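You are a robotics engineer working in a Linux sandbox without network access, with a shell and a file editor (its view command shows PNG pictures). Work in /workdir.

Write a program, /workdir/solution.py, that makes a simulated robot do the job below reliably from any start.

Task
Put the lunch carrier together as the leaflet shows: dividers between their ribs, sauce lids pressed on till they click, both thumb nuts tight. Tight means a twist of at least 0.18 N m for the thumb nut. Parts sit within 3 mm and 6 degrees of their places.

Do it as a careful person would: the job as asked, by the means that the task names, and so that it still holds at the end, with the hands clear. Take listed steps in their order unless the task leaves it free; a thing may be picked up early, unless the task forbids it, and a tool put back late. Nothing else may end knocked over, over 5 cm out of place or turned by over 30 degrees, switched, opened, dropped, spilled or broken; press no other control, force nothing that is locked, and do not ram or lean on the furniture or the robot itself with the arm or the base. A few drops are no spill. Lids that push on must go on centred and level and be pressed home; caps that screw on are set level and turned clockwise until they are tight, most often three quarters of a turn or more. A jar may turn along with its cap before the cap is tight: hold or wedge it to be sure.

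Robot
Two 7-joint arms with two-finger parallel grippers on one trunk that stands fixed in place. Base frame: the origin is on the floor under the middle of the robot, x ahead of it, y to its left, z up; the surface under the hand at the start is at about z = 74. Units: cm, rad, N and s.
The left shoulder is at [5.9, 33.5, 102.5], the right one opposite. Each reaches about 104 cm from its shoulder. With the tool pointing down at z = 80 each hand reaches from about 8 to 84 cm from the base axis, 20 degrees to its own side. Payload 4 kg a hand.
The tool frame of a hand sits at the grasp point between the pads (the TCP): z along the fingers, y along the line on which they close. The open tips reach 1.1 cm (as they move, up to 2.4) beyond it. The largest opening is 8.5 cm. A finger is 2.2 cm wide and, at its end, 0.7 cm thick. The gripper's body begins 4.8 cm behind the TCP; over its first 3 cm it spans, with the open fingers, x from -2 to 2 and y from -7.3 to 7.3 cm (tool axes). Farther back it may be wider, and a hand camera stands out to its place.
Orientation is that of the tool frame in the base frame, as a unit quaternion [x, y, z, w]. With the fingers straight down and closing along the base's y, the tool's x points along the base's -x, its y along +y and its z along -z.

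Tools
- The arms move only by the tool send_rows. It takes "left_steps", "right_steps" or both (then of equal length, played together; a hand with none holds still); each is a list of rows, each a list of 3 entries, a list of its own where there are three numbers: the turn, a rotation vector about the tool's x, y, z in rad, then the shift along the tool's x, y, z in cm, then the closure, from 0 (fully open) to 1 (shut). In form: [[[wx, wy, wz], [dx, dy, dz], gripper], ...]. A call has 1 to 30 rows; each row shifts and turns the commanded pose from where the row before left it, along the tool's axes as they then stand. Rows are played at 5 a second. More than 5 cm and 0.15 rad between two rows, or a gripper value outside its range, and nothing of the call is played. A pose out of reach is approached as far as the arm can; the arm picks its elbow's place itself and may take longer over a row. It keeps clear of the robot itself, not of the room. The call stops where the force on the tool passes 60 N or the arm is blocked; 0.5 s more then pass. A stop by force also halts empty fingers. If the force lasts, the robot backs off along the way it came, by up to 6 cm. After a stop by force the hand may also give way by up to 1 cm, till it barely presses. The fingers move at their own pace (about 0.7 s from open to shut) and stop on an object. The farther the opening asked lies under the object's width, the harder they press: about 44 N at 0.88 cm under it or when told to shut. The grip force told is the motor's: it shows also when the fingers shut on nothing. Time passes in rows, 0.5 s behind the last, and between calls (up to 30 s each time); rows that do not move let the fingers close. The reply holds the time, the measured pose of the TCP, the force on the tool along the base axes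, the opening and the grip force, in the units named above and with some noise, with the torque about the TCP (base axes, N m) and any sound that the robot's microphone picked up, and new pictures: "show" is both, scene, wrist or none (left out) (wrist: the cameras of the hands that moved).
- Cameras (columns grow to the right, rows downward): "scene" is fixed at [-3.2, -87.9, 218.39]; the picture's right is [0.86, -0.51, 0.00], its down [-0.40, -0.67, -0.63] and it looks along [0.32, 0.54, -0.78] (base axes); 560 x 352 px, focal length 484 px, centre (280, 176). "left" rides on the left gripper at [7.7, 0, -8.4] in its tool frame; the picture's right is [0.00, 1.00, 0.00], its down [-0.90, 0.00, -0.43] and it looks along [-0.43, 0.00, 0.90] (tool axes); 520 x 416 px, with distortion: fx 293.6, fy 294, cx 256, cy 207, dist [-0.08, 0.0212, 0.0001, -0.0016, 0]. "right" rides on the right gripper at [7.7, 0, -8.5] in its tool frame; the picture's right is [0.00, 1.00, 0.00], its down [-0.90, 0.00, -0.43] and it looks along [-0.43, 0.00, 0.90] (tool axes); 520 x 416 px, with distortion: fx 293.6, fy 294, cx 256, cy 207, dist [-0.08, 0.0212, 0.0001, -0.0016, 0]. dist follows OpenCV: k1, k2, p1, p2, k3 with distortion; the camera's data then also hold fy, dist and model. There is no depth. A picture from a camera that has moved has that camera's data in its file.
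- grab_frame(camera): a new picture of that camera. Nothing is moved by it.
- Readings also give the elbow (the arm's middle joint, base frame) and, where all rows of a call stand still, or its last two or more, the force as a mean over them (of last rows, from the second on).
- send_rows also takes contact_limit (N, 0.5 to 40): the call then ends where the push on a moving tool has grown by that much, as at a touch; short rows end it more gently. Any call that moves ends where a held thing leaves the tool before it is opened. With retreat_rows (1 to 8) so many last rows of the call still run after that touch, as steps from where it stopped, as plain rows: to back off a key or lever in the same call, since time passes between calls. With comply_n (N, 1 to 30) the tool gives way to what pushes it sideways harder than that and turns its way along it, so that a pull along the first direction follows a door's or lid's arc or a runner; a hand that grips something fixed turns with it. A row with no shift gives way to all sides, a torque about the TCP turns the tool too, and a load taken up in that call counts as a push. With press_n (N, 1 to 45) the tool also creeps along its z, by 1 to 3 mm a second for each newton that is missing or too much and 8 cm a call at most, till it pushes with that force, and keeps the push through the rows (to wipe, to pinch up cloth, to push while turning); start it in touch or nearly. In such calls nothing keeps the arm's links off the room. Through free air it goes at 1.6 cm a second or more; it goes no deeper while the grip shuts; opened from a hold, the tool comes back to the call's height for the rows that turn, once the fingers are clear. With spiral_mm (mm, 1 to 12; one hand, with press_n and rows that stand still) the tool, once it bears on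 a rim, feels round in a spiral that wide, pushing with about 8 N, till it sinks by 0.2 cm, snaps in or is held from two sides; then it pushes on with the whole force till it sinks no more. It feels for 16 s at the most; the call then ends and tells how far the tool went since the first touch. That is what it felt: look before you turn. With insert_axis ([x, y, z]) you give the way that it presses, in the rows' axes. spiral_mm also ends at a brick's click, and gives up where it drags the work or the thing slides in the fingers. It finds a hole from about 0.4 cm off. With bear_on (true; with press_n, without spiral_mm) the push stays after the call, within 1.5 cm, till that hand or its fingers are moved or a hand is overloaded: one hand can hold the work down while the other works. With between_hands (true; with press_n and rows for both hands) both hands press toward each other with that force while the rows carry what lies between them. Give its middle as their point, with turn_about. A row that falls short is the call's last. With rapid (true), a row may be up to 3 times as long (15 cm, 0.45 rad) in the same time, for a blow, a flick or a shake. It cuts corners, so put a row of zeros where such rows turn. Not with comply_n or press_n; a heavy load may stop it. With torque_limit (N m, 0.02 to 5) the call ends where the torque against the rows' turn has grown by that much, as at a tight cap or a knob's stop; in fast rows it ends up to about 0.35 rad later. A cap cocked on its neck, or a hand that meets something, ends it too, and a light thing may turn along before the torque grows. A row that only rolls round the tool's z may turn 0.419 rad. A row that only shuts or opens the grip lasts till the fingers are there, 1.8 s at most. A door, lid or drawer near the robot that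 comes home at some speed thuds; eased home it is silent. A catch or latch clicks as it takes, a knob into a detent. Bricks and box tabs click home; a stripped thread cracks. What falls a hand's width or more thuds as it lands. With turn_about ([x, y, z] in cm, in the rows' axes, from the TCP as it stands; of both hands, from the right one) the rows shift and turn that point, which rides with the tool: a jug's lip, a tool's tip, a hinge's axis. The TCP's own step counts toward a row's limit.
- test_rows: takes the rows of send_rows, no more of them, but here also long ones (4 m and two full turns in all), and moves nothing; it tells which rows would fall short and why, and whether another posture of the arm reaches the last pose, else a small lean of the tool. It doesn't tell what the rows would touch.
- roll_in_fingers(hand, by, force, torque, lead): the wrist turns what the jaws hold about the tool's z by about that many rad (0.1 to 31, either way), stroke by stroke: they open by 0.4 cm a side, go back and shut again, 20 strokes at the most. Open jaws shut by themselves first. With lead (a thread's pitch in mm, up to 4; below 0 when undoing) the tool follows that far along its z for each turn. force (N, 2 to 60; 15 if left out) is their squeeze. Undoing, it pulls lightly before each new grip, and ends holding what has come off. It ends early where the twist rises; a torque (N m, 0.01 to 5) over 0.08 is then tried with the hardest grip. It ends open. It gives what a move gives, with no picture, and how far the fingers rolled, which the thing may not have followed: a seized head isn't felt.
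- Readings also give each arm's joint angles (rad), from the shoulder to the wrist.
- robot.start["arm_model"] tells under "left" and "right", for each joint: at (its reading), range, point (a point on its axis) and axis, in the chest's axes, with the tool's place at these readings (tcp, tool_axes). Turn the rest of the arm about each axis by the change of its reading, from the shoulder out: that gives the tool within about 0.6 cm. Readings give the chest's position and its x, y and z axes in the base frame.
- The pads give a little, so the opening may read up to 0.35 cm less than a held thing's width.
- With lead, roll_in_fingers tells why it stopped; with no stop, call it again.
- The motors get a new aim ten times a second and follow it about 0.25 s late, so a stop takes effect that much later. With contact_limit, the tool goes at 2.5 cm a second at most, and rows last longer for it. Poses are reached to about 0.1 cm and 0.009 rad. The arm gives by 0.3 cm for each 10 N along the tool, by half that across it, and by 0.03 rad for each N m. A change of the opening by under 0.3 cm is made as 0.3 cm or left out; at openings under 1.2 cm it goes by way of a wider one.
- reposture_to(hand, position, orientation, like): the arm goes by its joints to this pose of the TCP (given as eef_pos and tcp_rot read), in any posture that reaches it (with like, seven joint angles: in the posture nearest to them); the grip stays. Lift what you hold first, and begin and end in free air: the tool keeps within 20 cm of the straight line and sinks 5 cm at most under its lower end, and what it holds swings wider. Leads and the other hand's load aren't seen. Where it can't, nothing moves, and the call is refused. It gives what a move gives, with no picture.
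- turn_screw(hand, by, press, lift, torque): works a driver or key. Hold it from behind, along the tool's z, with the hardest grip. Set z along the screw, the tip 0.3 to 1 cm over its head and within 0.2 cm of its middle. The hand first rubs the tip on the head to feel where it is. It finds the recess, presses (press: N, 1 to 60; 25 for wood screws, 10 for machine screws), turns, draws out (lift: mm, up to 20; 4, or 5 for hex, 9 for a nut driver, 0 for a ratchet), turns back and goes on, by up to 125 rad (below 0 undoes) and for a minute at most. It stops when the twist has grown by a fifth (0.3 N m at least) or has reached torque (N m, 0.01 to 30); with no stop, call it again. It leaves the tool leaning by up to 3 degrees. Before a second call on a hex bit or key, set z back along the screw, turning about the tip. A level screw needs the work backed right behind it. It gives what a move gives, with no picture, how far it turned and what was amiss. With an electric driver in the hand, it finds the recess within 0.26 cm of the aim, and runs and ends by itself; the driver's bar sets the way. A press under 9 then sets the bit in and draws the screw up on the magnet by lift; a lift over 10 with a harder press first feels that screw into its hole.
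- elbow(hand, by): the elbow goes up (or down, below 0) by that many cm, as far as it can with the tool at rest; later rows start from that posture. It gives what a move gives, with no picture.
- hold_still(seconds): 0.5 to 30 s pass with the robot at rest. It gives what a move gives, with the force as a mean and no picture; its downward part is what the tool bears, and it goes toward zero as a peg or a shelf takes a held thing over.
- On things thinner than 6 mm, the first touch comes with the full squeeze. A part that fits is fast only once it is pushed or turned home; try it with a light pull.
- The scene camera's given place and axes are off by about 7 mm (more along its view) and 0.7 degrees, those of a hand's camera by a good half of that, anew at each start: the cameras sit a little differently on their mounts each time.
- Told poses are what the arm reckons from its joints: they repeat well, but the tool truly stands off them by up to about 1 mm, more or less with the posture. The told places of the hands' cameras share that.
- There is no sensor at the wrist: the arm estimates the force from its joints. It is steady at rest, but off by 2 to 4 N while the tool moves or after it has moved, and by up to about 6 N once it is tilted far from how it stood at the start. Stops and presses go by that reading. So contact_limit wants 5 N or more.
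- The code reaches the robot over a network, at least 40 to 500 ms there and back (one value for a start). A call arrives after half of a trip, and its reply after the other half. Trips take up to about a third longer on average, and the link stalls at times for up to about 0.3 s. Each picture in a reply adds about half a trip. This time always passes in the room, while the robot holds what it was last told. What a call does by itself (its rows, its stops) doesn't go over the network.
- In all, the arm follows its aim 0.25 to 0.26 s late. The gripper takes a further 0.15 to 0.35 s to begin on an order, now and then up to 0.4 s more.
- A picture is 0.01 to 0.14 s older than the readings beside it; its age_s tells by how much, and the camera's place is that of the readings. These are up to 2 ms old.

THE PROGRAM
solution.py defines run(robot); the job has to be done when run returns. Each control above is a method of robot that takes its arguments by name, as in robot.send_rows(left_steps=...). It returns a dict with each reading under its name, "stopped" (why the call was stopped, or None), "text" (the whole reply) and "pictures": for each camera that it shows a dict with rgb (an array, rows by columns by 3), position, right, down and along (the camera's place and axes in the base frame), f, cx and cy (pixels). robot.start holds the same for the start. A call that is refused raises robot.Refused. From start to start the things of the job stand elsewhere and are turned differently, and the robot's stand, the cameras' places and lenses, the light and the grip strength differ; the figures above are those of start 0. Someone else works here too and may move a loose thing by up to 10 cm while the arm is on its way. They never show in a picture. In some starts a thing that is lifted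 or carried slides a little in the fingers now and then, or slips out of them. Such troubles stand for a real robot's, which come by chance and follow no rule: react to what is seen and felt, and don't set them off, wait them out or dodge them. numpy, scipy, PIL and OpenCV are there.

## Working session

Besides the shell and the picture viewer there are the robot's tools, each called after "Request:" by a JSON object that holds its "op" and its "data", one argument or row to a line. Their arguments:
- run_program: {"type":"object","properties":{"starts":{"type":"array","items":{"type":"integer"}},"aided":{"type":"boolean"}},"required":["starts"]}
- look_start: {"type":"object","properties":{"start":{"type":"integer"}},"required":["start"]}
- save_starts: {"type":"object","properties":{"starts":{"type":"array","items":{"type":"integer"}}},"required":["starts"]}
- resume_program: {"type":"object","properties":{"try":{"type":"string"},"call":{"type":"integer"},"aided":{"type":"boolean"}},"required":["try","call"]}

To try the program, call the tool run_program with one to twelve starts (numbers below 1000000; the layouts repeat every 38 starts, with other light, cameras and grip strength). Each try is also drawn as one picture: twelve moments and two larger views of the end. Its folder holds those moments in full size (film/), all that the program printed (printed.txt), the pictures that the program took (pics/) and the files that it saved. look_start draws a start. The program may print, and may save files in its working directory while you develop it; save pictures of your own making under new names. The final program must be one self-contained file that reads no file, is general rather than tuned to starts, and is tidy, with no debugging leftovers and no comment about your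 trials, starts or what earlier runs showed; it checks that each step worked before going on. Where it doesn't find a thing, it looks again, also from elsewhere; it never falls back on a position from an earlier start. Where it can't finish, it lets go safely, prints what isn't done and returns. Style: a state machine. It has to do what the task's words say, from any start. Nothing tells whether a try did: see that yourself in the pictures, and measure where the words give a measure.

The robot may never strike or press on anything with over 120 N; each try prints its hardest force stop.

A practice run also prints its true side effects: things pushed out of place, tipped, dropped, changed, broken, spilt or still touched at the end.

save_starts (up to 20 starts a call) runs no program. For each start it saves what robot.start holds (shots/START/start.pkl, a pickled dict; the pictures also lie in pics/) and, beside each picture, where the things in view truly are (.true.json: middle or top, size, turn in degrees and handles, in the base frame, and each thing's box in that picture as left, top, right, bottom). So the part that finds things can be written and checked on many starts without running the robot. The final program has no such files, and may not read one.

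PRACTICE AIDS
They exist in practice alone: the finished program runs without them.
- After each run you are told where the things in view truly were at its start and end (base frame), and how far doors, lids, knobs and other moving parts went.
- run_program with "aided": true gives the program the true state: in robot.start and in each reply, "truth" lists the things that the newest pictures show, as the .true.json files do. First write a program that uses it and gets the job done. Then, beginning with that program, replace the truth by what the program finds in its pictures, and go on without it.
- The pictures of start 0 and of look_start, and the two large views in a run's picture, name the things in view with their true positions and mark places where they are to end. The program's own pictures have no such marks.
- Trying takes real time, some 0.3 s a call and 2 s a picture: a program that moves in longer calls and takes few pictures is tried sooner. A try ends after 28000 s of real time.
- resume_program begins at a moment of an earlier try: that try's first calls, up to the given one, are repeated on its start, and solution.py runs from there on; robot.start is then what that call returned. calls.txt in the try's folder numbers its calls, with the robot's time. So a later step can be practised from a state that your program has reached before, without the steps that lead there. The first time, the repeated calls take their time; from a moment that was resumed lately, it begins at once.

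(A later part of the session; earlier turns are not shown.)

```bash
cd /workdir && ls && wc -l src/* && cat build.py harness.py
```

```text
__pycache__
build.py
d0.pkl
dbg.py
dev.py
exp
fing.py
fits.py
geo.pkl
geo.py
gfit.py
harness.py
lib.py
montage.py
old_g_job.py.txt
pics
rect.py
runs
shots
show.py
solution.py
src
start0
surv.py
t.py
t1.py
t2.py
t3.py
t4.py
t5.py
t6.py
tab.py
v
   80 src/a_base.py
  231 src/b_shapes.py
  166 src/c_edges.py
  100 src/d_fit.py
  301 src/e_find.py
  240 src/f_arm.py
  176 src/g_plan.py
  452 src/h_job.py
 1746 total
"""build.py            -> lib.py (with #dbg lines, plus harness)
   build.py dev [k=v]  -> also solution.py = dev build
   build.py final      -> solution.py without #dbg lines and harness"""
import glob,sys,re
src=''.join(open(f).read() for f in sorted(glob.glob('/workdir/src/*.py')))
dev=src+open('/workdir/harness.py').read()
open('/workdir/lib.py','w').write(dev)
if 'dev' in sys.argv:
    extra=''.join(f'\nDEV[{a.split("=")[0]!r}]={a.split("=",1)[1]!r}' for a in sys.argv if '=' in a)
    open('/workdir/solution.py','w').write(dev+extra+'\n')
if 'final' in sys.argv:
    open('/workdir/solution.py','w').write(''.join(l for l in src.splitlines(True) if not l.rstrip().endswith('#dbg')))


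# ================= dev harness
import pickle as _pk, os as _os, time as _tm, traceback as _tb
np.set_printoptions(precision=2, suppress=True, linewidth=200)
DEV = {}
_S = dict(calls=0, views=[], log=None, shown=0, live=False, truths=[])
KIND = {'lunch carrier frame': 'frame', 'enamel pot': 'pot', 'steel pot lid': 'lid', 'pot divider': 'divider', 'sauce cup': 'cup', 'sauce lid': 'cap', 'handle bar': 'bar', 'thumb nut': 'nut'}
def kind_of(n):
    for k, v in KIND.items():
        if n.endswith(k): return v
def true_parts(T):
    return [(kind_of(t['name']), level(t['centre'][0], t['centre'][1], t['foot_top_z'][0], t['yaw'] * DEG), t['name']) for t in T if kind_of(t['name'])]
def desc(T): return f'{T[0,3]:.2f},{T[1,3]:.2f},{T[2,3]:.2f} yaw {yaw_of(T)/DEG:.1f} tilt {tilt_of(T)/DEG:.1f}'
def log(*a):
    if not _S['live']:
        if DEV.get('echo'): print(*a)
        return
    with open('log.txt', 'a') as f: print(f"[{_S['calls']}]", *[round(x, 2) if isinstance(x, float) else x for x in a], file=f)
def record(arm, view):
    view.call = _S['calls']
    if _S['live']:
        with open('views.pk', 'ab') as f: _pk.dump(dict(call=_S['calls'], hand=arm.name, tool=view.tool, gap=view.gap, mount=arm.camera.mount, truth=arm.reply.get('truth')), f)
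def show(views, shape, T, others=(), tag=''):
    if _S['live']:
        with open('fits.pk', 'ab') as f:
            nm = {id(s): k for k, s in SHAPES.items()}
            _pk.dump(dict(call=_S['calls'], views=[(v.call, [(nm[id(s)], P) for s, P in v.load]) for v in views], kind=nm[id(shape)], T=T, others=[(nm[id(s)], P) for s, P in others], tag=tag), f)
class _P(_pk.Pickler):
    def persistent_id(s, o):
        if isinstance(o, _Robot): return 'robot'
        if isinstance(o, Shape): return 'S' + [k for k, v in SHAPES.items() if v is o][0]
        if isinstance(o, type) and o.__name__ in globals() and globals()[o.__name__] is o and o.__module__ == __name__: return 'C' + o.__name__
        if isinstance(o, dict) and 'pictures' in o: return 'reply'
        if isinstance(o, View): return 'none'
class _U(_pk.Unpickler):
    def persistent_load(s, i):
        if i == 'none': return None
        return s.robot if i == 'robot' else s.robot.start if i == 'reply' else SHAPES[i[1:]] if i[0] == 'S' else globals()[i[1:]]
def checkpoint(job, tag, **extra):
    if _S['live']:
        with open(f"ck_{_S['calls']}.pk", 'wb') as f: _P(f).dump((job, extra))
        log('CHECKPOINT', tag)
def restore(robot, path):
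    u = _U(open(path, 'rb')); u.robot = robot
    job, extra = u.load()
    _S['calls'] = int(path.split('_')[-1][:-3])
    return job, extra
class _Robot:
    def __init__(s, r): s._r = r; s.start = r.start; s.Refused = r.Refused
    def __getattr__(s, n):
        f = getattr(s._r, n)
        def call(*a, **k):
            r = f(*a, **k); _S['calls'] += 1
            if r.get('stopped') and 'as much as was asked' not in r['stopped']: log('   STOP', n, r['stopped'])
            for key in r:
                if not (key.startswith(('left', 'right', 'chest', 'stops so far')) or key in ('stopped', 'text', 'time_s', 'pictures', 'truth')) and not key.startswith('stopped'): log('   KEY', key[:200], str(r[key])[:200])
            return r
        return call
_final_run = globals().get('run')
def run(robot):
    _S['live'] = True
    robot = _Robot(robot); t0 = _tm.time()
    try:
        if 'script' in DEV:
            g = dict(globals()); exec(open('/workdir/exp/' + DEV['script'] + '.py').read(), g); g['main'](robot)
        else: _final_run(robot)
    except Exception:
        log(_tb.format_exc()); print(_tb.format_exc()[-600:])
    log('END real', _tm.time() - t0, 'cpu', _tm.process_time())
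```

```bash
cd /workdir && cat src/a_base.py src/b_shapes.py
```

```text
"""Assembles the three-tier lunch carrier with two arms and their hand cameras.

Lengths are in cm, angles in rad and forces in N.  A pose is a 4 x 4 matrix.  A part's own frame
has its origin in the middle of its underside, z up and x along its length.
"""
import itertools
import math

import cv2
import numpy as np
from scipy.spatial.transform import Rotation

DEG = math.pi / 180
UP = np.array([0.0, 0.0, 1.0])
HANDS = ("left", "right")


# ---------------------------------------------------------------- poses

def unit(v):
    v = np.asarray(v, float)
    return v / np.maximum(np.linalg.norm(v, axis=-1, keepdims=True), 1e-9)


def rot(vector):
    return Rotation.from_rotvec(np.asarray(vector, float)).as_matrix()


def rotvec(matrix):
    return Rotation.from_matrix(matrix[:3, :3]).as_rotvec()


def pose(position=(0, 0, 0), matrix=None):
    T = np.eye(4)
    T[:3, 3] = position
    if matrix is not None:
        T[:3, :3] = matrix
    return T


def level(x=0.0, y=0.0, z=0.0, yaw=0.0):
    return pose((x, y, z), rot(UP * yaw))


def inv(T):
    return pose(-T[:3, :3].T @ T[:3, 3], T[:3, :3].T)


def apply(T, points):
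    return np.asarray(points, float) @ T[:3, :3].T + T[:3, 3]


def moved(T, shift=(0, 0, 0), turn=(0, 0, 0)):
    """T shifted, and turned about its own origin, along the axes of its parent frame."""
    return pose(T[:3, 3] + shift, rot(turn) @ T[:3, :3])


def raised(T, height):
    return moved(T, UP * height)


def yaw_of(T):
    return math.atan2(T[1, 0], T[0, 0])


def tilt_of(T):
    return math.acos(min(1.0, T[2, 2]))


def wrap(angle, period=2 * math.pi):
    return (angle + period / 2) % period - period / 2


def apart(A, B):
    """Distance between two poses, seen from above."""
    return float(np.linalg.norm(A[:2, 3] - B[:2, 3]))


def heading(angle):
    return np.array([math.cos(angle), math.sin(angle), 0.0])


# ---------------------------------------------------------------- shapes of the parts

class Shape:
    """Sample points along the edges of a part, and the solids that can hide such points.

    Each sample has a tangent, the normals of the two faces that meet there, a side ("out") and
    whether that side is brighter (+1), darker (-1) or either (0).  A "border" sample counts only
    where one of its faces is turned away.  On round bars the sample lies on the axis and the
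    visible edge runs "beside" it.
    """
    FIELDS = ("point", "tangent", "face_a", "face_b", "out", "beside", "bright", "border", "group")

    def __init__(self):
        self.rows, self.solids, self.groups = [], [], []

    def _add(self, name, point, tangent, face_a, face_b, out, beside=0.0, bright=0, border=False):
        if name not in self.groups:
            self.groups.append(name)
        vectors = [np.broadcast_to(np.asarray(v, float), point.shape)
                   for v in (point, tangent, face_a, face_b, out)]
        scalars = [np.full(len(point), v) for v in (float(beside), bright, border or bright > 0, self.groups.index(name))]
        self.rows.append(vectors + scalars)

    @staticmethod
    def _arc(radius, z, x, count, span):
        angle = span[0] + (np.arange(count) + 0.5) * (span[1] - span[0]) / count
        radial = np.stack([np.cos(angle), np.sin(angle), 0 * angle], 1)
        return radial * radius + (x, 0, z), np.cross(UP, radial), radial

    def circle(self, name, radius, z, count, x=0.0, hole=False, foot=False, bright=0, border=False,
               span=(0, 2 * math.pi)):
        point, tangent, radial = self._arc(radius, z, x, count, span)
        side = -radial if hole else radial
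        self._add(name, point, tangent, -UP if foot else UP, side, side, bright=bright, border=border)

    def line(self, name, start, end, count, face_a, face_b, bright=0):
        start, end = np.asarray(start, float), np.asarray(end, float)
        point = start + ((np.arange(count) + 0.5) / count)[:, None] * (end - start)
        self._add(name, point, unit(end - start), face_a, face_b, face_b, bright=bright)

    def bar(self, name, start, end, radius, count, bright=0):
        start, end = np.asarray(start, float), np.asarray(end, float)
        point = start + ((np.arange(count) + 0.5) / count)[:, None] * (end - start)
        for beside in (-radius, radius):
            self._add(name, point, unit(end - start), 0, 0, 0, beside, bright)

    def done(self, skin=None):
        """The skin is a set of points on surfaces that show the part's colour."""
        self.skin = skin
        for k, field in enumerate(self.FIELDS):
            setattr(self, field, np.concatenate([row[k] for row in self.rows]))
        slim = np.abs(self.beside) < 0.9
        self.balls, self.radii = self.point[slim], np.abs(self.beside[slim])
        self.box = np.array([(self.balls - self.radii[:, None]).min(0) * (1, 1, 0),
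                             (self.balls + self.radii[:, None]).max(0)])
        return self

    def lowest(self, turn):
        """How far the shape reaches down from its origin when it has this turn."""
        return float(min((self.balls @ turn[2] - self.radii).min(), 0.0))


def ring(radius, z, count=12):
    return np.array([radius * heading(2 * math.pi * k / count) + UP * z for k in range(count)])


X, Y = np.eye(3)[:2]
ROD_X, ROD_TOP, RODS = 6.6, 19.6, ("first rod", "second rod")
FRAME_FLOOR = 0.45
POT_RIM, POT_TOP, POT_FLOOR, EAR_TOP, RIB_TOP, RING_X = 5.17, 5.5, 0.3, 4.88, 3.3, 2.4
LID_TOP, KNOB_TOP = 1.6, 1.45
DIVIDER_TOP, CUP_TOP, CAP_TOP, NUT_TOP, GRIP_Z = 3.4, 2.6, 1.15, 1.6, 4.0


def pot_shape():
    s = Shape()
    s.circle("rim", 5.31, 5.4, 64, border=True)
    s.circle("rim", 5.05, 5.4, 64, hole=True, border=True)
    s.circle("rim", 5.04, 5.26, 64, hole=True, foot=True, bright=1)
    for side, turn in ((1, 0.0), (-1, math.pi)):
        s.circle("ear", 1.055, EAR_TOP, 20, side * ROD_X, span=(turn - 2.2, turn + 2.2))
        s.circle("ear", 0.472, EAR_TOP, 16, side * ROD_X, hole=True)
        for y in (-0.78, 0.78):
            s.line("ear", (side * 5.45, y, EAR_TOP), (side * 5.85, y, EAR_TOP), 2, UP, np.sign(y) * Y)
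        s.solids.append(("disc", side * ROD_X, 1.0, EAR_TOP - 0.1))
        s.solids.append(("disc", side * 5.6, 0.8, EAR_TOP - 0.1))
    s.bar("wall", (0, 0, 0.6), (0, 0, 4.8), 5.28, 8)
    s.circle("wall", 5.26, 0.0, 48, foot=True)
    s.solids += [("wall", 0.0, 5.15, 0.0, 5.35), ("disc", 0.0, 5.1, 0.1)]
    return s.done(np.vstack([ring(5.3, 2.0, 18), ring(5.3, 3.5, 18)]))


def lid_shape():
    s = Shape()
    s.circle("rim", 5.41, LID_TOP, 56)
    s.circle("rim", 4.69, LID_TOP, 48, hole=True)
    s.circle("knob", 0.98, KNOB_TOP, 24, bright=1)
    s.circle("knob", 0.98, 0.29, 24, foot=True, bright=1)
    s.bar("knob", (0, 0, 0.4), (0, 0, 1.4), 0.98, 4, bright=1)
    s.solids += [("wall", 0.0, 4.7, 0.0, 1.55), ("disc", 0.0, 4.7, 0.05), ("wall", 0.0, 0.8, 0.0, 1.4)]
    return s.done(np.vstack([ring(2.2, 0.3), ring(3.6, 0.3)]))


def bar_shape():
    s = Shape()
    for side in (-1, 1):
        s.line("plate", (-7.8, side * 1.19, 0.37), (7.8, side * 1.19, 0.37), 26, UP, side * Y)
        s.line("plate", (side * 7.8, -1.19, 0.37), (side * 7.8, 1.19, 0.37), 8, UP, side * X)
        s.circle("hole", 0.49, 0.37, 12, side * ROD_X, hole=True)
        s.bar("leg", (side * 2.8, 0, 0.7), (side * 2.8, 0, 3.0), 0.29, 4)
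    s.bar("grip", (-2.05, 0, GRIP_Z), (2.05, 0, GRIP_Z), 0.76, 10, bright=1)
    s.solids += [("box", (-2.0, -0.7, 3.3), (2.0, 0.7, 4.7)), ("box", (-7.7, -1.1, 0.0), (7.7, 1.1, 0.2))]
    return s.done(np.array([(x, y, 0.37) for x in (-5.4, -4.2, -1.0, 1.0, 4.2, 5.4) for y in (-0.6, 0.6)]))


def frame_shape():
    s = Shape()
    for side, turn in ((1, 0.0), (-1, math.pi)):
        x = side * ROD_X
        s.circle("rim", 5.61, FRAME_FLOOR, 26, span=(turn + 0.22, turn + math.pi - 0.22))
        s.line("tab", (side * 7.77, -1, FRAME_FLOOR), (side * 7.77, 1, FRAME_FLOOR), 5, UP, side * X)
        for y in (-1.05, 1.05):
            s.line("tab", (side * 5.7, y, FRAME_FLOOR), (side * 7.77, y, FRAME_FLOOR), 5, UP, np.sign(y) * Y)
        s.bar(RODS[side > 0], (x, 0, 1.0), (x, 0, ROD_TOP - 1.5), 0.385, 22)
        s.bar(RODS[side > 0], (x, 0, ROD_TOP - 1.2), (x, 0, ROD_TOP - 0.2), 0.4, 5)
        s.circle(RODS[side > 0], 0.31, ROD_TOP, 12, x)
        s.solids += [("wall", x, 0.25, 0.0, ROD_TOP - 0.1)]
    return s.done(ring(3.0, FRAME_FLOOR))


def cup_shape():
    s = Shape()
    s.circle("rim", 1.98, CUP_TOP, 32)
    s.circle("rim", 1.68, CUP_TOP, 32, hole=True)
    s.bar("wall", (0, 0, 0.3), (0, 0, 2.4), 1.98, 6)
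    s.circle("wall", 1.98, 0.0, 32, foot=True)
    s.solids += [("wall", 0.0, 1.85, 0.0, 2.55), ("disc", 0.0, 1.85, 0.1)]
    return s.done(np.vstack([ring(1.98, 1.4), ring(1.83, CUP_TOP), ring(1.68, 1.8)]))


def cap_shape():
    s = Shape()
    s.circle("rim", 2.095, CAP_TOP, 40)
    s.circle("wall", 2.095, 0.52, 40, foot=True)
    s.solids += [("disc", 0.0, 2.0, 1.05), ("disc", 0.0, 2.0, 0.6)]
    return s.done(np.vstack([ring(1.3, CAP_TOP), ring(2.1, 0.85), ring(1.85, 0.5)]))


def nut_shape():
    s = Shape()
    s.circle("rim", 1.26, NUT_TOP, 32, bright=1)
    s.circle("wall", 1.26, 0.4, 32, foot=True, bright=1)
    s.bar("wall", (0, 0, 0.5), (0, 0, 1.5), 1.26, 5, bright=1)
    s.circle("hole", 0.41, NUT_TOP, 12, hole=True, bright=-1)
    s.solids += [("disc", 0.0, 1.15, 1.5), ("wall", 0.0, 1.15, 0.4, 1.5)]
    return s.done(np.vstack([ring(0.85, NUT_TOP), ring(1.26, 1.0)]))


def divider_shape():
    s = Shape()
    for side in (-1, 1):
        y, x = side * 0.145, side * 4.87
        s.line("top", (-4.87, y, DIVIDER_TOP), (4.87, y, DIVIDER_TOP), 20, UP, side * Y)
        s.line("foot", (-4.87, y, 0), (4.87, y, 0), 14, -UP, side * Y)
        s.line("end", (x, -0.145, DIVIDER_TOP), (x, 0.145, DIVIDER_TOP), 2, UP, side * X)
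        for face in (-1, 1):
            s.line("end", (x, face * 0.145, 0.1), (x, face * 0.145, DIVIDER_TOP), 7, side * X, face * Y)
    s.solids.append(("box", (-4.8, -0.1, 0.05), (4.8, 0.1, 3.3)))
    return s.done(np.array([(x, y, z) for x in np.arange(-4, 4.1) for y in (-0.145, 0.145) for z in (1.9, 2.8)]))


def open_hand_shape():
    """The edges of the open hand that its own camera sees against the room, in the tool frame."""
    s = Shape()
    for side in (-1, 1):
        y = side * 4.275
        s.line("pad", (-1.1, y, -2.4), (-1.1, y, 0.8), 14, -X, -side * Y, bright=1)
        s.line("pad", (-0.7, y, 1.1), (0.7, y, 1.1), 8, UP, -side * Y, bright=1)
        s.line("tip", (0.9, side * 4.35, 1.1), (0.9, side * 4.8, 1.1), 4, UP, X, bright=1)
        s.line("body", (1.0, side * 0.85, -4.8), (1.0, side * 1.45, -4.8), 8, UP, X, bright=1)
    return s.done()


SHAPES = dict(pot=pot_shape(), lid=lid_shape(), bar=bar_shape(), frame=frame_shape(), cup=cup_shape(),
              cap=cap_shape(), nut=nut_shape(), divider=divider_shape())
OPEN_HAND = open_hand_shape()


def tip_reach(gap):
    """How far the finger tips stand beyond the TCP at this opening."""
    return math.sqrt(5.67 ** 2 - (gap / 2 - 0.544) ** 2) - 3.19


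def finger_boxes(gap):
    """Boxes in the tool frame that enclose the fingers and their links."""
    tip, half = tip_reach(gap), gap / 2
    spans = [(1.2, half - 0.08, half + 1.5, tip - 3.9, tip + 0.1),
             (1.6, half - 0.08, half + 2.9, tip - 5.8, tip - 3.4),
             (2.1, 0.0, max(6.6, half + 3.3), -9.0, tip - 5.2)]
    boxes = [("box", (-x, min(s * y0, s * y1), z0), (x, max(s * y0, s * y1), z1))
             for x, y0, y1, z0, z1 in spans for s in (-1, 1)]
    return boxes + [("box", (-3.2, -4.0, -10.0), (3.2, 4.0, -4.6))]


def hidden(points, eye, solids):
    """Which points one of the solids hides from the eye (all in the solids' frame)."""
    ray = eye - points
    near = 0.12 / np.linalg.norm(ray, axis=1)
    ray = np.where(np.abs(ray) < 1e-9, 1e-9, ray)
    found = np.zeros(len(points), bool)
    for kind, *size in solids:
        if kind == "box":
            a, b = (size[0] - points) / ray, (size[1] - points) / ray
            enter, leave = np.minimum(a, b).max(1), np.maximum(a, b).min(1)
            found |= (leave > np.maximum(enter, near)) & (enter < 1)
            continue
        flat = points[:, :2] - (size[0], 0)
        if kind == "disc":
            t = (size[2] - points[:, 2]) / ray[:, 2]
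            radial = np.linalg.norm(flat + t[:, None] * ray[:, :2], axis=1)
            found |= (t > near) & (t < 1) & (radial < size[1])
        else:
            a, b = (ray[:, :2] ** 2).sum(1), (flat * ray[:, :2]).sum(1)
            square = b * b - a * ((flat ** 2).sum(1) - size[1] ** 2)
            for root in (-1, 1):
                t = (root * np.sqrt(np.maximum(square, 0)) - b) / a
                z = points[:, 2] + t * ray[:, 2]
                found |= (square > 0) & (t > near) & (t < 1) & (z > size[2]) & (z < size[3])
    return found
```

```bash
cd /workdir && cat src/c_edges.py src/d_fit.py
```

```text
# ---------------------------------------------------------------- pictures and the edges in them

MOUNT = pose((7.68, 0.0, -8.44), np.array([[0.0, -0.9028, -0.43], [1.0, 0.0, 0.0], [0.0, -0.43, 0.9028]]))


def sample(image, pixel, order=cv2.INTER_LINEAR):
    """The image's values at a two-dimensional array of pixels."""
    pixel = pixel.astype(np.float32)
    return cv2.remap(image, pixel[..., 0], pixel[..., 1], order, borderMode=cv2.BORDER_REPLICATE)


def doubled(normal):
    """The doubled angle of edge normals as vectors, so that opposite normals count alike."""
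    return np.stack([normal[..., 0] ** 2 - normal[..., 1] ** 2, 2 * normal[..., 0] * normal[..., 1]], -1)


def edge_field(lab):
    """For each pixel the doubled edge normal, about 1 long on a clear edge and 0 away from edges."""
    gx, gy = (cv2.Scharr(lab, cv2.CV_32F, *order, scale=1 / 32) for order in ((1, 0), (0, 1)))
    field = np.stack([(gx * gx - gy * gy).sum(2), 2 * (gx * gy).sum(2)], -1)
    power = np.linalg.norm(field, axis=2)
    nearby = cv2.dilate(power, np.ones((3, 3), np.uint8))
    return field * (power / (nearby + 4.0) / (nearby + 1e-6))[..., None]


class Camera:
    """A hand camera's lens, and its true place on the tool as far as that is known."""

    def __init__(self, picture):
        self.lens = {key: picture[key] for key in ("f", "fy", "cx", "cy", "dist")}
        self.size = np.array(picture["rgb"].shape[1::-1])
        self.mount = MOUNT.copy()


class Viewpoint:
    """A hand camera at one pose and opening of its hand, with a list of what that hand holds."""

    def __init__(self, camera, tool, gap, load=()):
        self.camera, self.tool, self.gap, self.load = camera, tool, gap, load
        self.fingers = finger_boxes(gap)

    @property
    def place(self):
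        return self.tool @ self.camera.mount

    def project(self, points):
        """Pixels of points given in the base frame; points behind the camera land far outside."""
        p = self.camera.lens
        local = apply(inv(self.place), points)
        depth = np.maximum(local[..., 2], 1e-3)
        x, y = np.clip(local[..., 0] / depth, -3, 3), np.clip(local[..., 1] / depth, -3, 3)
        k1, k2, p1, p2, _ = p["dist"]
        r2 = x * x + y * y
        bend = 1 + k1 * r2 + k2 * r2 * r2
        u = p["f"] * (x * bend + 2 * p1 * x * y + p2 * (r2 + 2 * x * x)) + p["cx"]
        v = p["fy"] * (y * bend + 2 * p2 * x * y + p1 * (r2 + 2 * y * y)) + p["cy"]
        return np.stack([u, v], -1)

    def shows(self, points, others=()):
        """Which points are inside the picture and behind neither the fingers nor other parts."""
        pixel = self.project(points)
        seen = ((pixel > 3) & (pixel < self.camera.size - 4)).all(-1)
        seen &= ~hidden(apply(inv(self.tool), points), self.camera.mount[:3, 3], self.fingers)
        for shape, place in [*others, *self.load]:
            back = inv(place)
            seen &= ~hidden(apply(back, points), apply(back, self.place[:3, 3]), shape.solids)
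        return seen


class View(Viewpoint):
    """A viewpoint with its picture."""

    def __init__(self, camera, rgb, tool, gap):
        super().__init__(camera, tool, gap)
        self.rgb = rgb
        smooth = cv2.GaussianBlur(rgb.astype(np.float32) / 255, (0, 0), 0.6)
        self.lab = cv2.cvtColor(smooth, cv2.COLOR_RGB2Lab)
        self.fields = {}

    def field(self, blur):
        if blur not in self.fields:
            self.fields[blur] = cv2.GaussianBlur(edge_field(self.lab), (0, 0), blur) * (0.5 + 1.2 * blur)
        return self.fields[blur]


def view_of(camera, picture, tcp, gap):
    """The camera's told axes give the tool's turn more finely than the readings do."""
    axes = np.stack([picture["right"], picture["down"], picture["along"]], 1)
    turn = Rotation.from_matrix(axes @ MOUNT[:3, :3].T).as_matrix()
    return View(camera, picture["rgb"], pose(tcp, turn), gap)


def outline(shape, eye):
    """The samples' places, outward sides and visibility from the eye, all in the part's frame."""
    sight = shape.point - eye
    across = sight - shape.tangent * (sight * shape.tangent).sum(1, keepdims=True)
    distance = np.maximum(np.linalg.norm(across, axis=1), 1e-6)
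    ratio = np.clip(shape.beside / distance, -1, 1)
    side = np.cross(shape.tangent, across) / distance[:, None]
    shift = side * np.sqrt(1 - ratio ** 2)[:, None] - across * (ratio / distance)[:, None]
    point = shape.point + shape.beside[:, None] * shift
    round_bar = shape.beside != 0
    faces_a, faces_b = (sight * shape.face_a).sum(1) < 0, (sight * shape.face_b).sum(1) < 0
    visible = np.where(round_bar, np.abs(ratio) < 0.95, faces_a | faces_b)
    visible &= round_bar | ~shape.border | (faces_a != faces_b)
    out = np.where(round_bar[:, None], shift * np.sign(shape.beside)[:, None],
                   np.where((faces_b & ~faces_a)[:, None], shape.face_a, shape.out))
    return point, out, visible & ~hidden(point, eye, shape.solids)


class Trace:
    """Where the visible edges of a part at pose T should run in one view."""
    STEP = 0.5

    def __init__(self, view, shape, T, others=(), groups=None):
        point, out, visible = outline(shape, apply(inv(T), view.place[:3, 3]))
        if groups:
            visible &= np.isin(np.array(shape.groups)[shape.group], groups)
        world = apply(T, point)
        visible &= view.shows(world, others)
        pixel = view.project(world + np.vstack([np.zeros(3), 0.01 * np.eye(3)])[:, None])
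        flow = np.moveaxis(pixel[1:] - pixel[0], 0, 1) / 0.01
        along = np.einsum("nk,nkd->nd", shape.tangent @ T[:3, :3].T, flow)
        visible &= np.linalg.norm(along, axis=1) > 1.5
        self.view, self.world, self.pixel, self.flow = view, world[visible], pixel[0][visible], flow[visible]
        self.along, self.bright = unit(along[visible]), shape.bright[visible]
        self.group = np.array(shape.groups)[shape.group[visible]]
        normal = self.along[:, ::-1] * (1, -1)
        # Pixels across the edge for each cm that the sample moves along the base axes.
        slope = np.einsum("nkd,nd->nk", self.flow, normal)
        flip = np.where((slope * (out[visible] @ T[:3, :3].T)).sum(1) < 0, -1.0, 1.0)[:, None]
        self.normal, self.slope = normal * flip, slope * flip

    def __len__(self):
        return len(self.pixel)

    def votes(self, shifts, blur):
        """For each shift of the part, how many samples then lie on an edge of their direction."""
        pixel = self.pixel + np.einsum("sk,nkd->snd", shifts, self.flow)
        agreement = (sample(self.view.field(blur), pixel) * doubled(self.normal)).sum(2)
        return np.clip(agreement, -0.2, 1.0).sum(1)

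    def match(self, width):
        """Offset in pixels of the likeliest edge from each sample, and the trust in it."""
        offsets = np.arange(-2.5 * width - 1.5, 2.5 * width + 1.6, self.STEP)
        line = self.pixel[:, None] + offsets[None, :, None] * self.normal[:, None]
        left, middle, right = (sample(self.view.lab, line + k * self.along[:, None], cv2.INTER_CUBIC)
                               for k in (-1, 0, 1))
        mean, offsets = (left + middle + right) / 3, offsets[1:-1]
        change = mean[:, 2:] - mean[:, :-2]
        bright = self.bright[:, None]
        s = np.where(bright != 0, change[..., 0] * bright, np.linalg.norm(change, axis=2))
        s = np.maximum(s - np.linalg.norm(right - left, axis=2)[:, 1:-1] / 4, 0.0)
        peak = np.zeros(s.shape, bool)
        peak[:, 1:-1] = (s[:, 1:-1] >= s[:, :-2]) & (s[:, 1:-1] > s[:, 2:])
        merit = peak * s / (s + 6) * np.exp(-0.5 * (offsets / width) ** 2)
        best, row = np.clip(merit.argmax(1), 1, s.shape[1] - 2), np.arange(len(s))
        a, b, c = s[row, best - 1], s[row, best], s[row, best + 1]
        offset = offsets[best] + self.STEP * np.clip(0.5 * (a - c) / np.minimum(a - 2 * b + c, -1e-6), -1, 1)
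        return offset, peak[row, best] * b * b / (b * b + 9) / (1 + (offset / (0.9 * width)) ** 2) ** 2

    def motion(self, centre):
        """Pixels across the edges for a shift of the part, and for a turn about the centre."""
        return np.hstack([self.slope, np.cross(self.world - centre, self.slope)])


# ---------------------------------------------------------------- fitting shapes to pictures

PIXEL_NOISE = 1.5


def traces(views, shape, T, others=(), groups=None):
    found = (Trace(view, shape, T, others, groups) for view in views)
    return [trace for trace in found if len(trace) >= 4]


def grid(reach, step):
    """All shifts within the given reach along x, y and z."""
    axes = [step * np.arange(-round(r / step), round(r / step) + 1) for r in reach]
    return np.stack(np.meshgrid(*axes), -1).reshape(-1, 3)


def search(views, shape, starts, shifts, blur, others=(), groups=None):
    """The pose whose edges agree best with the views, among all shifts of the starting poses."""
    best, best_score = starts[0], -np.inf
    for T in starts:
        seen = traces(views, shape, T, others, groups)
        if seen:
            score = sum(trace.votes(shifts, blur) for trace in seen) / (sum(map(len, seen)) + 20)
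            if score.max() > best_score:
                best, best_score = moved(T, shifts[score.argmax()]), score.max()
    return best


class Fit:
    """A part's pose refined on the views' edges.

    The spread tells how far the pose may be from the prior: sideways, in height, tilt and yaw.
    The support is the share of the visible samples that then lie on an edge.
    """

    def __init__(self, views, shape, T, spread, others=(), groups=None, prior=None, widths=(3, 2, 1.5, 1, 1)):
        prior = T if prior is None else prior
        stiffness = np.array(spread, float)[[0, 0, 1, 2, 2, 3]] ** -2
        for width in np.repeat(widths, 2):
            error = np.hstack([prior[:3, 3] - T[:3, 3], rotvec(prior @ inv(T))])
            normal, pull = np.diag(stiffness), stiffness * error
            trust, names = [np.zeros(0)], [np.zeros(0, str)]
            for trace in traces(views, shape, T, others, groups):
                offset, weight = trace.match(width)
                J = trace.motion(T[:3, 3]) / PIXEL_NOISE
                normal += J.T @ (J * weight[:, None])
                pull += J.T @ (weight * offset) / PIXEL_NOISE
                trust.append(weight)
                names.append(trace.group)
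            step = np.linalg.solve(normal, pull)
            T = moved(T, step[:3], step[3:])
        self.T, self.trust, self.names = T, np.concatenate(trust), np.concatenate(names)
        self.doubt = np.sqrt(np.diag(np.linalg.inv(normal)))

    def support(self, *groups):
        trust = self.trust[np.isin(self.names, groups)] if groups else self.trust
        return float(trust.sum() / (len(trust) + 4))


def finger_view(views):
    """A view in the tool frame in which the dark open fingers stand out against a bright blur."""
    merged = View(views[0].camera, np.percentile([view.rgb for view in views], 85, axis=0), np.eye(4), views[0].gap)
    merged.fingers = []
    return merged


def calibrate_on_fingers(fingers):
    """Shifts the camera on its tool to where it sees its own fingers.  Returns the support."""
    for reach, step, blur in ((1.5, 0.15, 3.0), (0.4, 0.05, 1.5)):
        T = search([fingers], OPEN_HAND, [np.eye(4)], grid((reach, reach, 1.4 * reach), step), blur)
        fingers.camera.mount = inv(T) @ fingers.camera.mount
    fit = Fit([fingers], OPEN_HAND, np.eye(4), (1, 1, 1e-5, 1e-5))
    fingers.camera.mount = inv(fit.T) @ fingers.camera.mount
    return fit.support()


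def calibrate_on_parts(fingers, views, items):
    """Adjusts the camera's mount together with the poses of the (shape, pose) items it has seen."""
    camera, poses = fingers.camera, [T for _, T in items]
    stiffness = np.array([1.0] * 3 + [0.02 ** -2] * 3 + [1, 1, 1, 100, 100, 100] * len(items))
    for width in (3, 3, 2, 2, 1.5, 1.5, 1.2, 1.2):
        normal, pull = np.diag(stiffness), np.zeros(len(stiffness))
        seen = [(Trace(fingers, OPEN_HAND, np.eye(4)), None, 4.0)]
        for k, (shape, _) in enumerate(items):
            others = [(other, T) for j, ((other, _), T) in enumerate(zip(items, poses))
                      if j != k and apart(T, poses[k]) < 18]
            seen += [(trace, k, 1.0) for trace in traces(views, shape, poses[k], others)]
        for trace, k, share in seen:
            offset, weight = trace.match(width)
            J = np.zeros((len(trace), len(stiffness)))
            J[:, :6] = -trace.motion(trace.view.place[:3, 3]) @ np.kron(np.eye(2), trace.view.tool[:3, :3])
            if k is not None:
                J[:, 6 * k + 6:6 * k + 12] = trace.motion(poses[k][:3, 3])
            normal += J.T @ (J * (share * weight)[:, None])
            pull += J.T @ (share * weight * offset)
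        step = np.linalg.solve(normal, pull).reshape(-1, 2, 3)
        camera.mount = moved(camera.mount, *step[0])
        poses = [moved(T, *change) for T, change in zip(poses, step[1:])]
```

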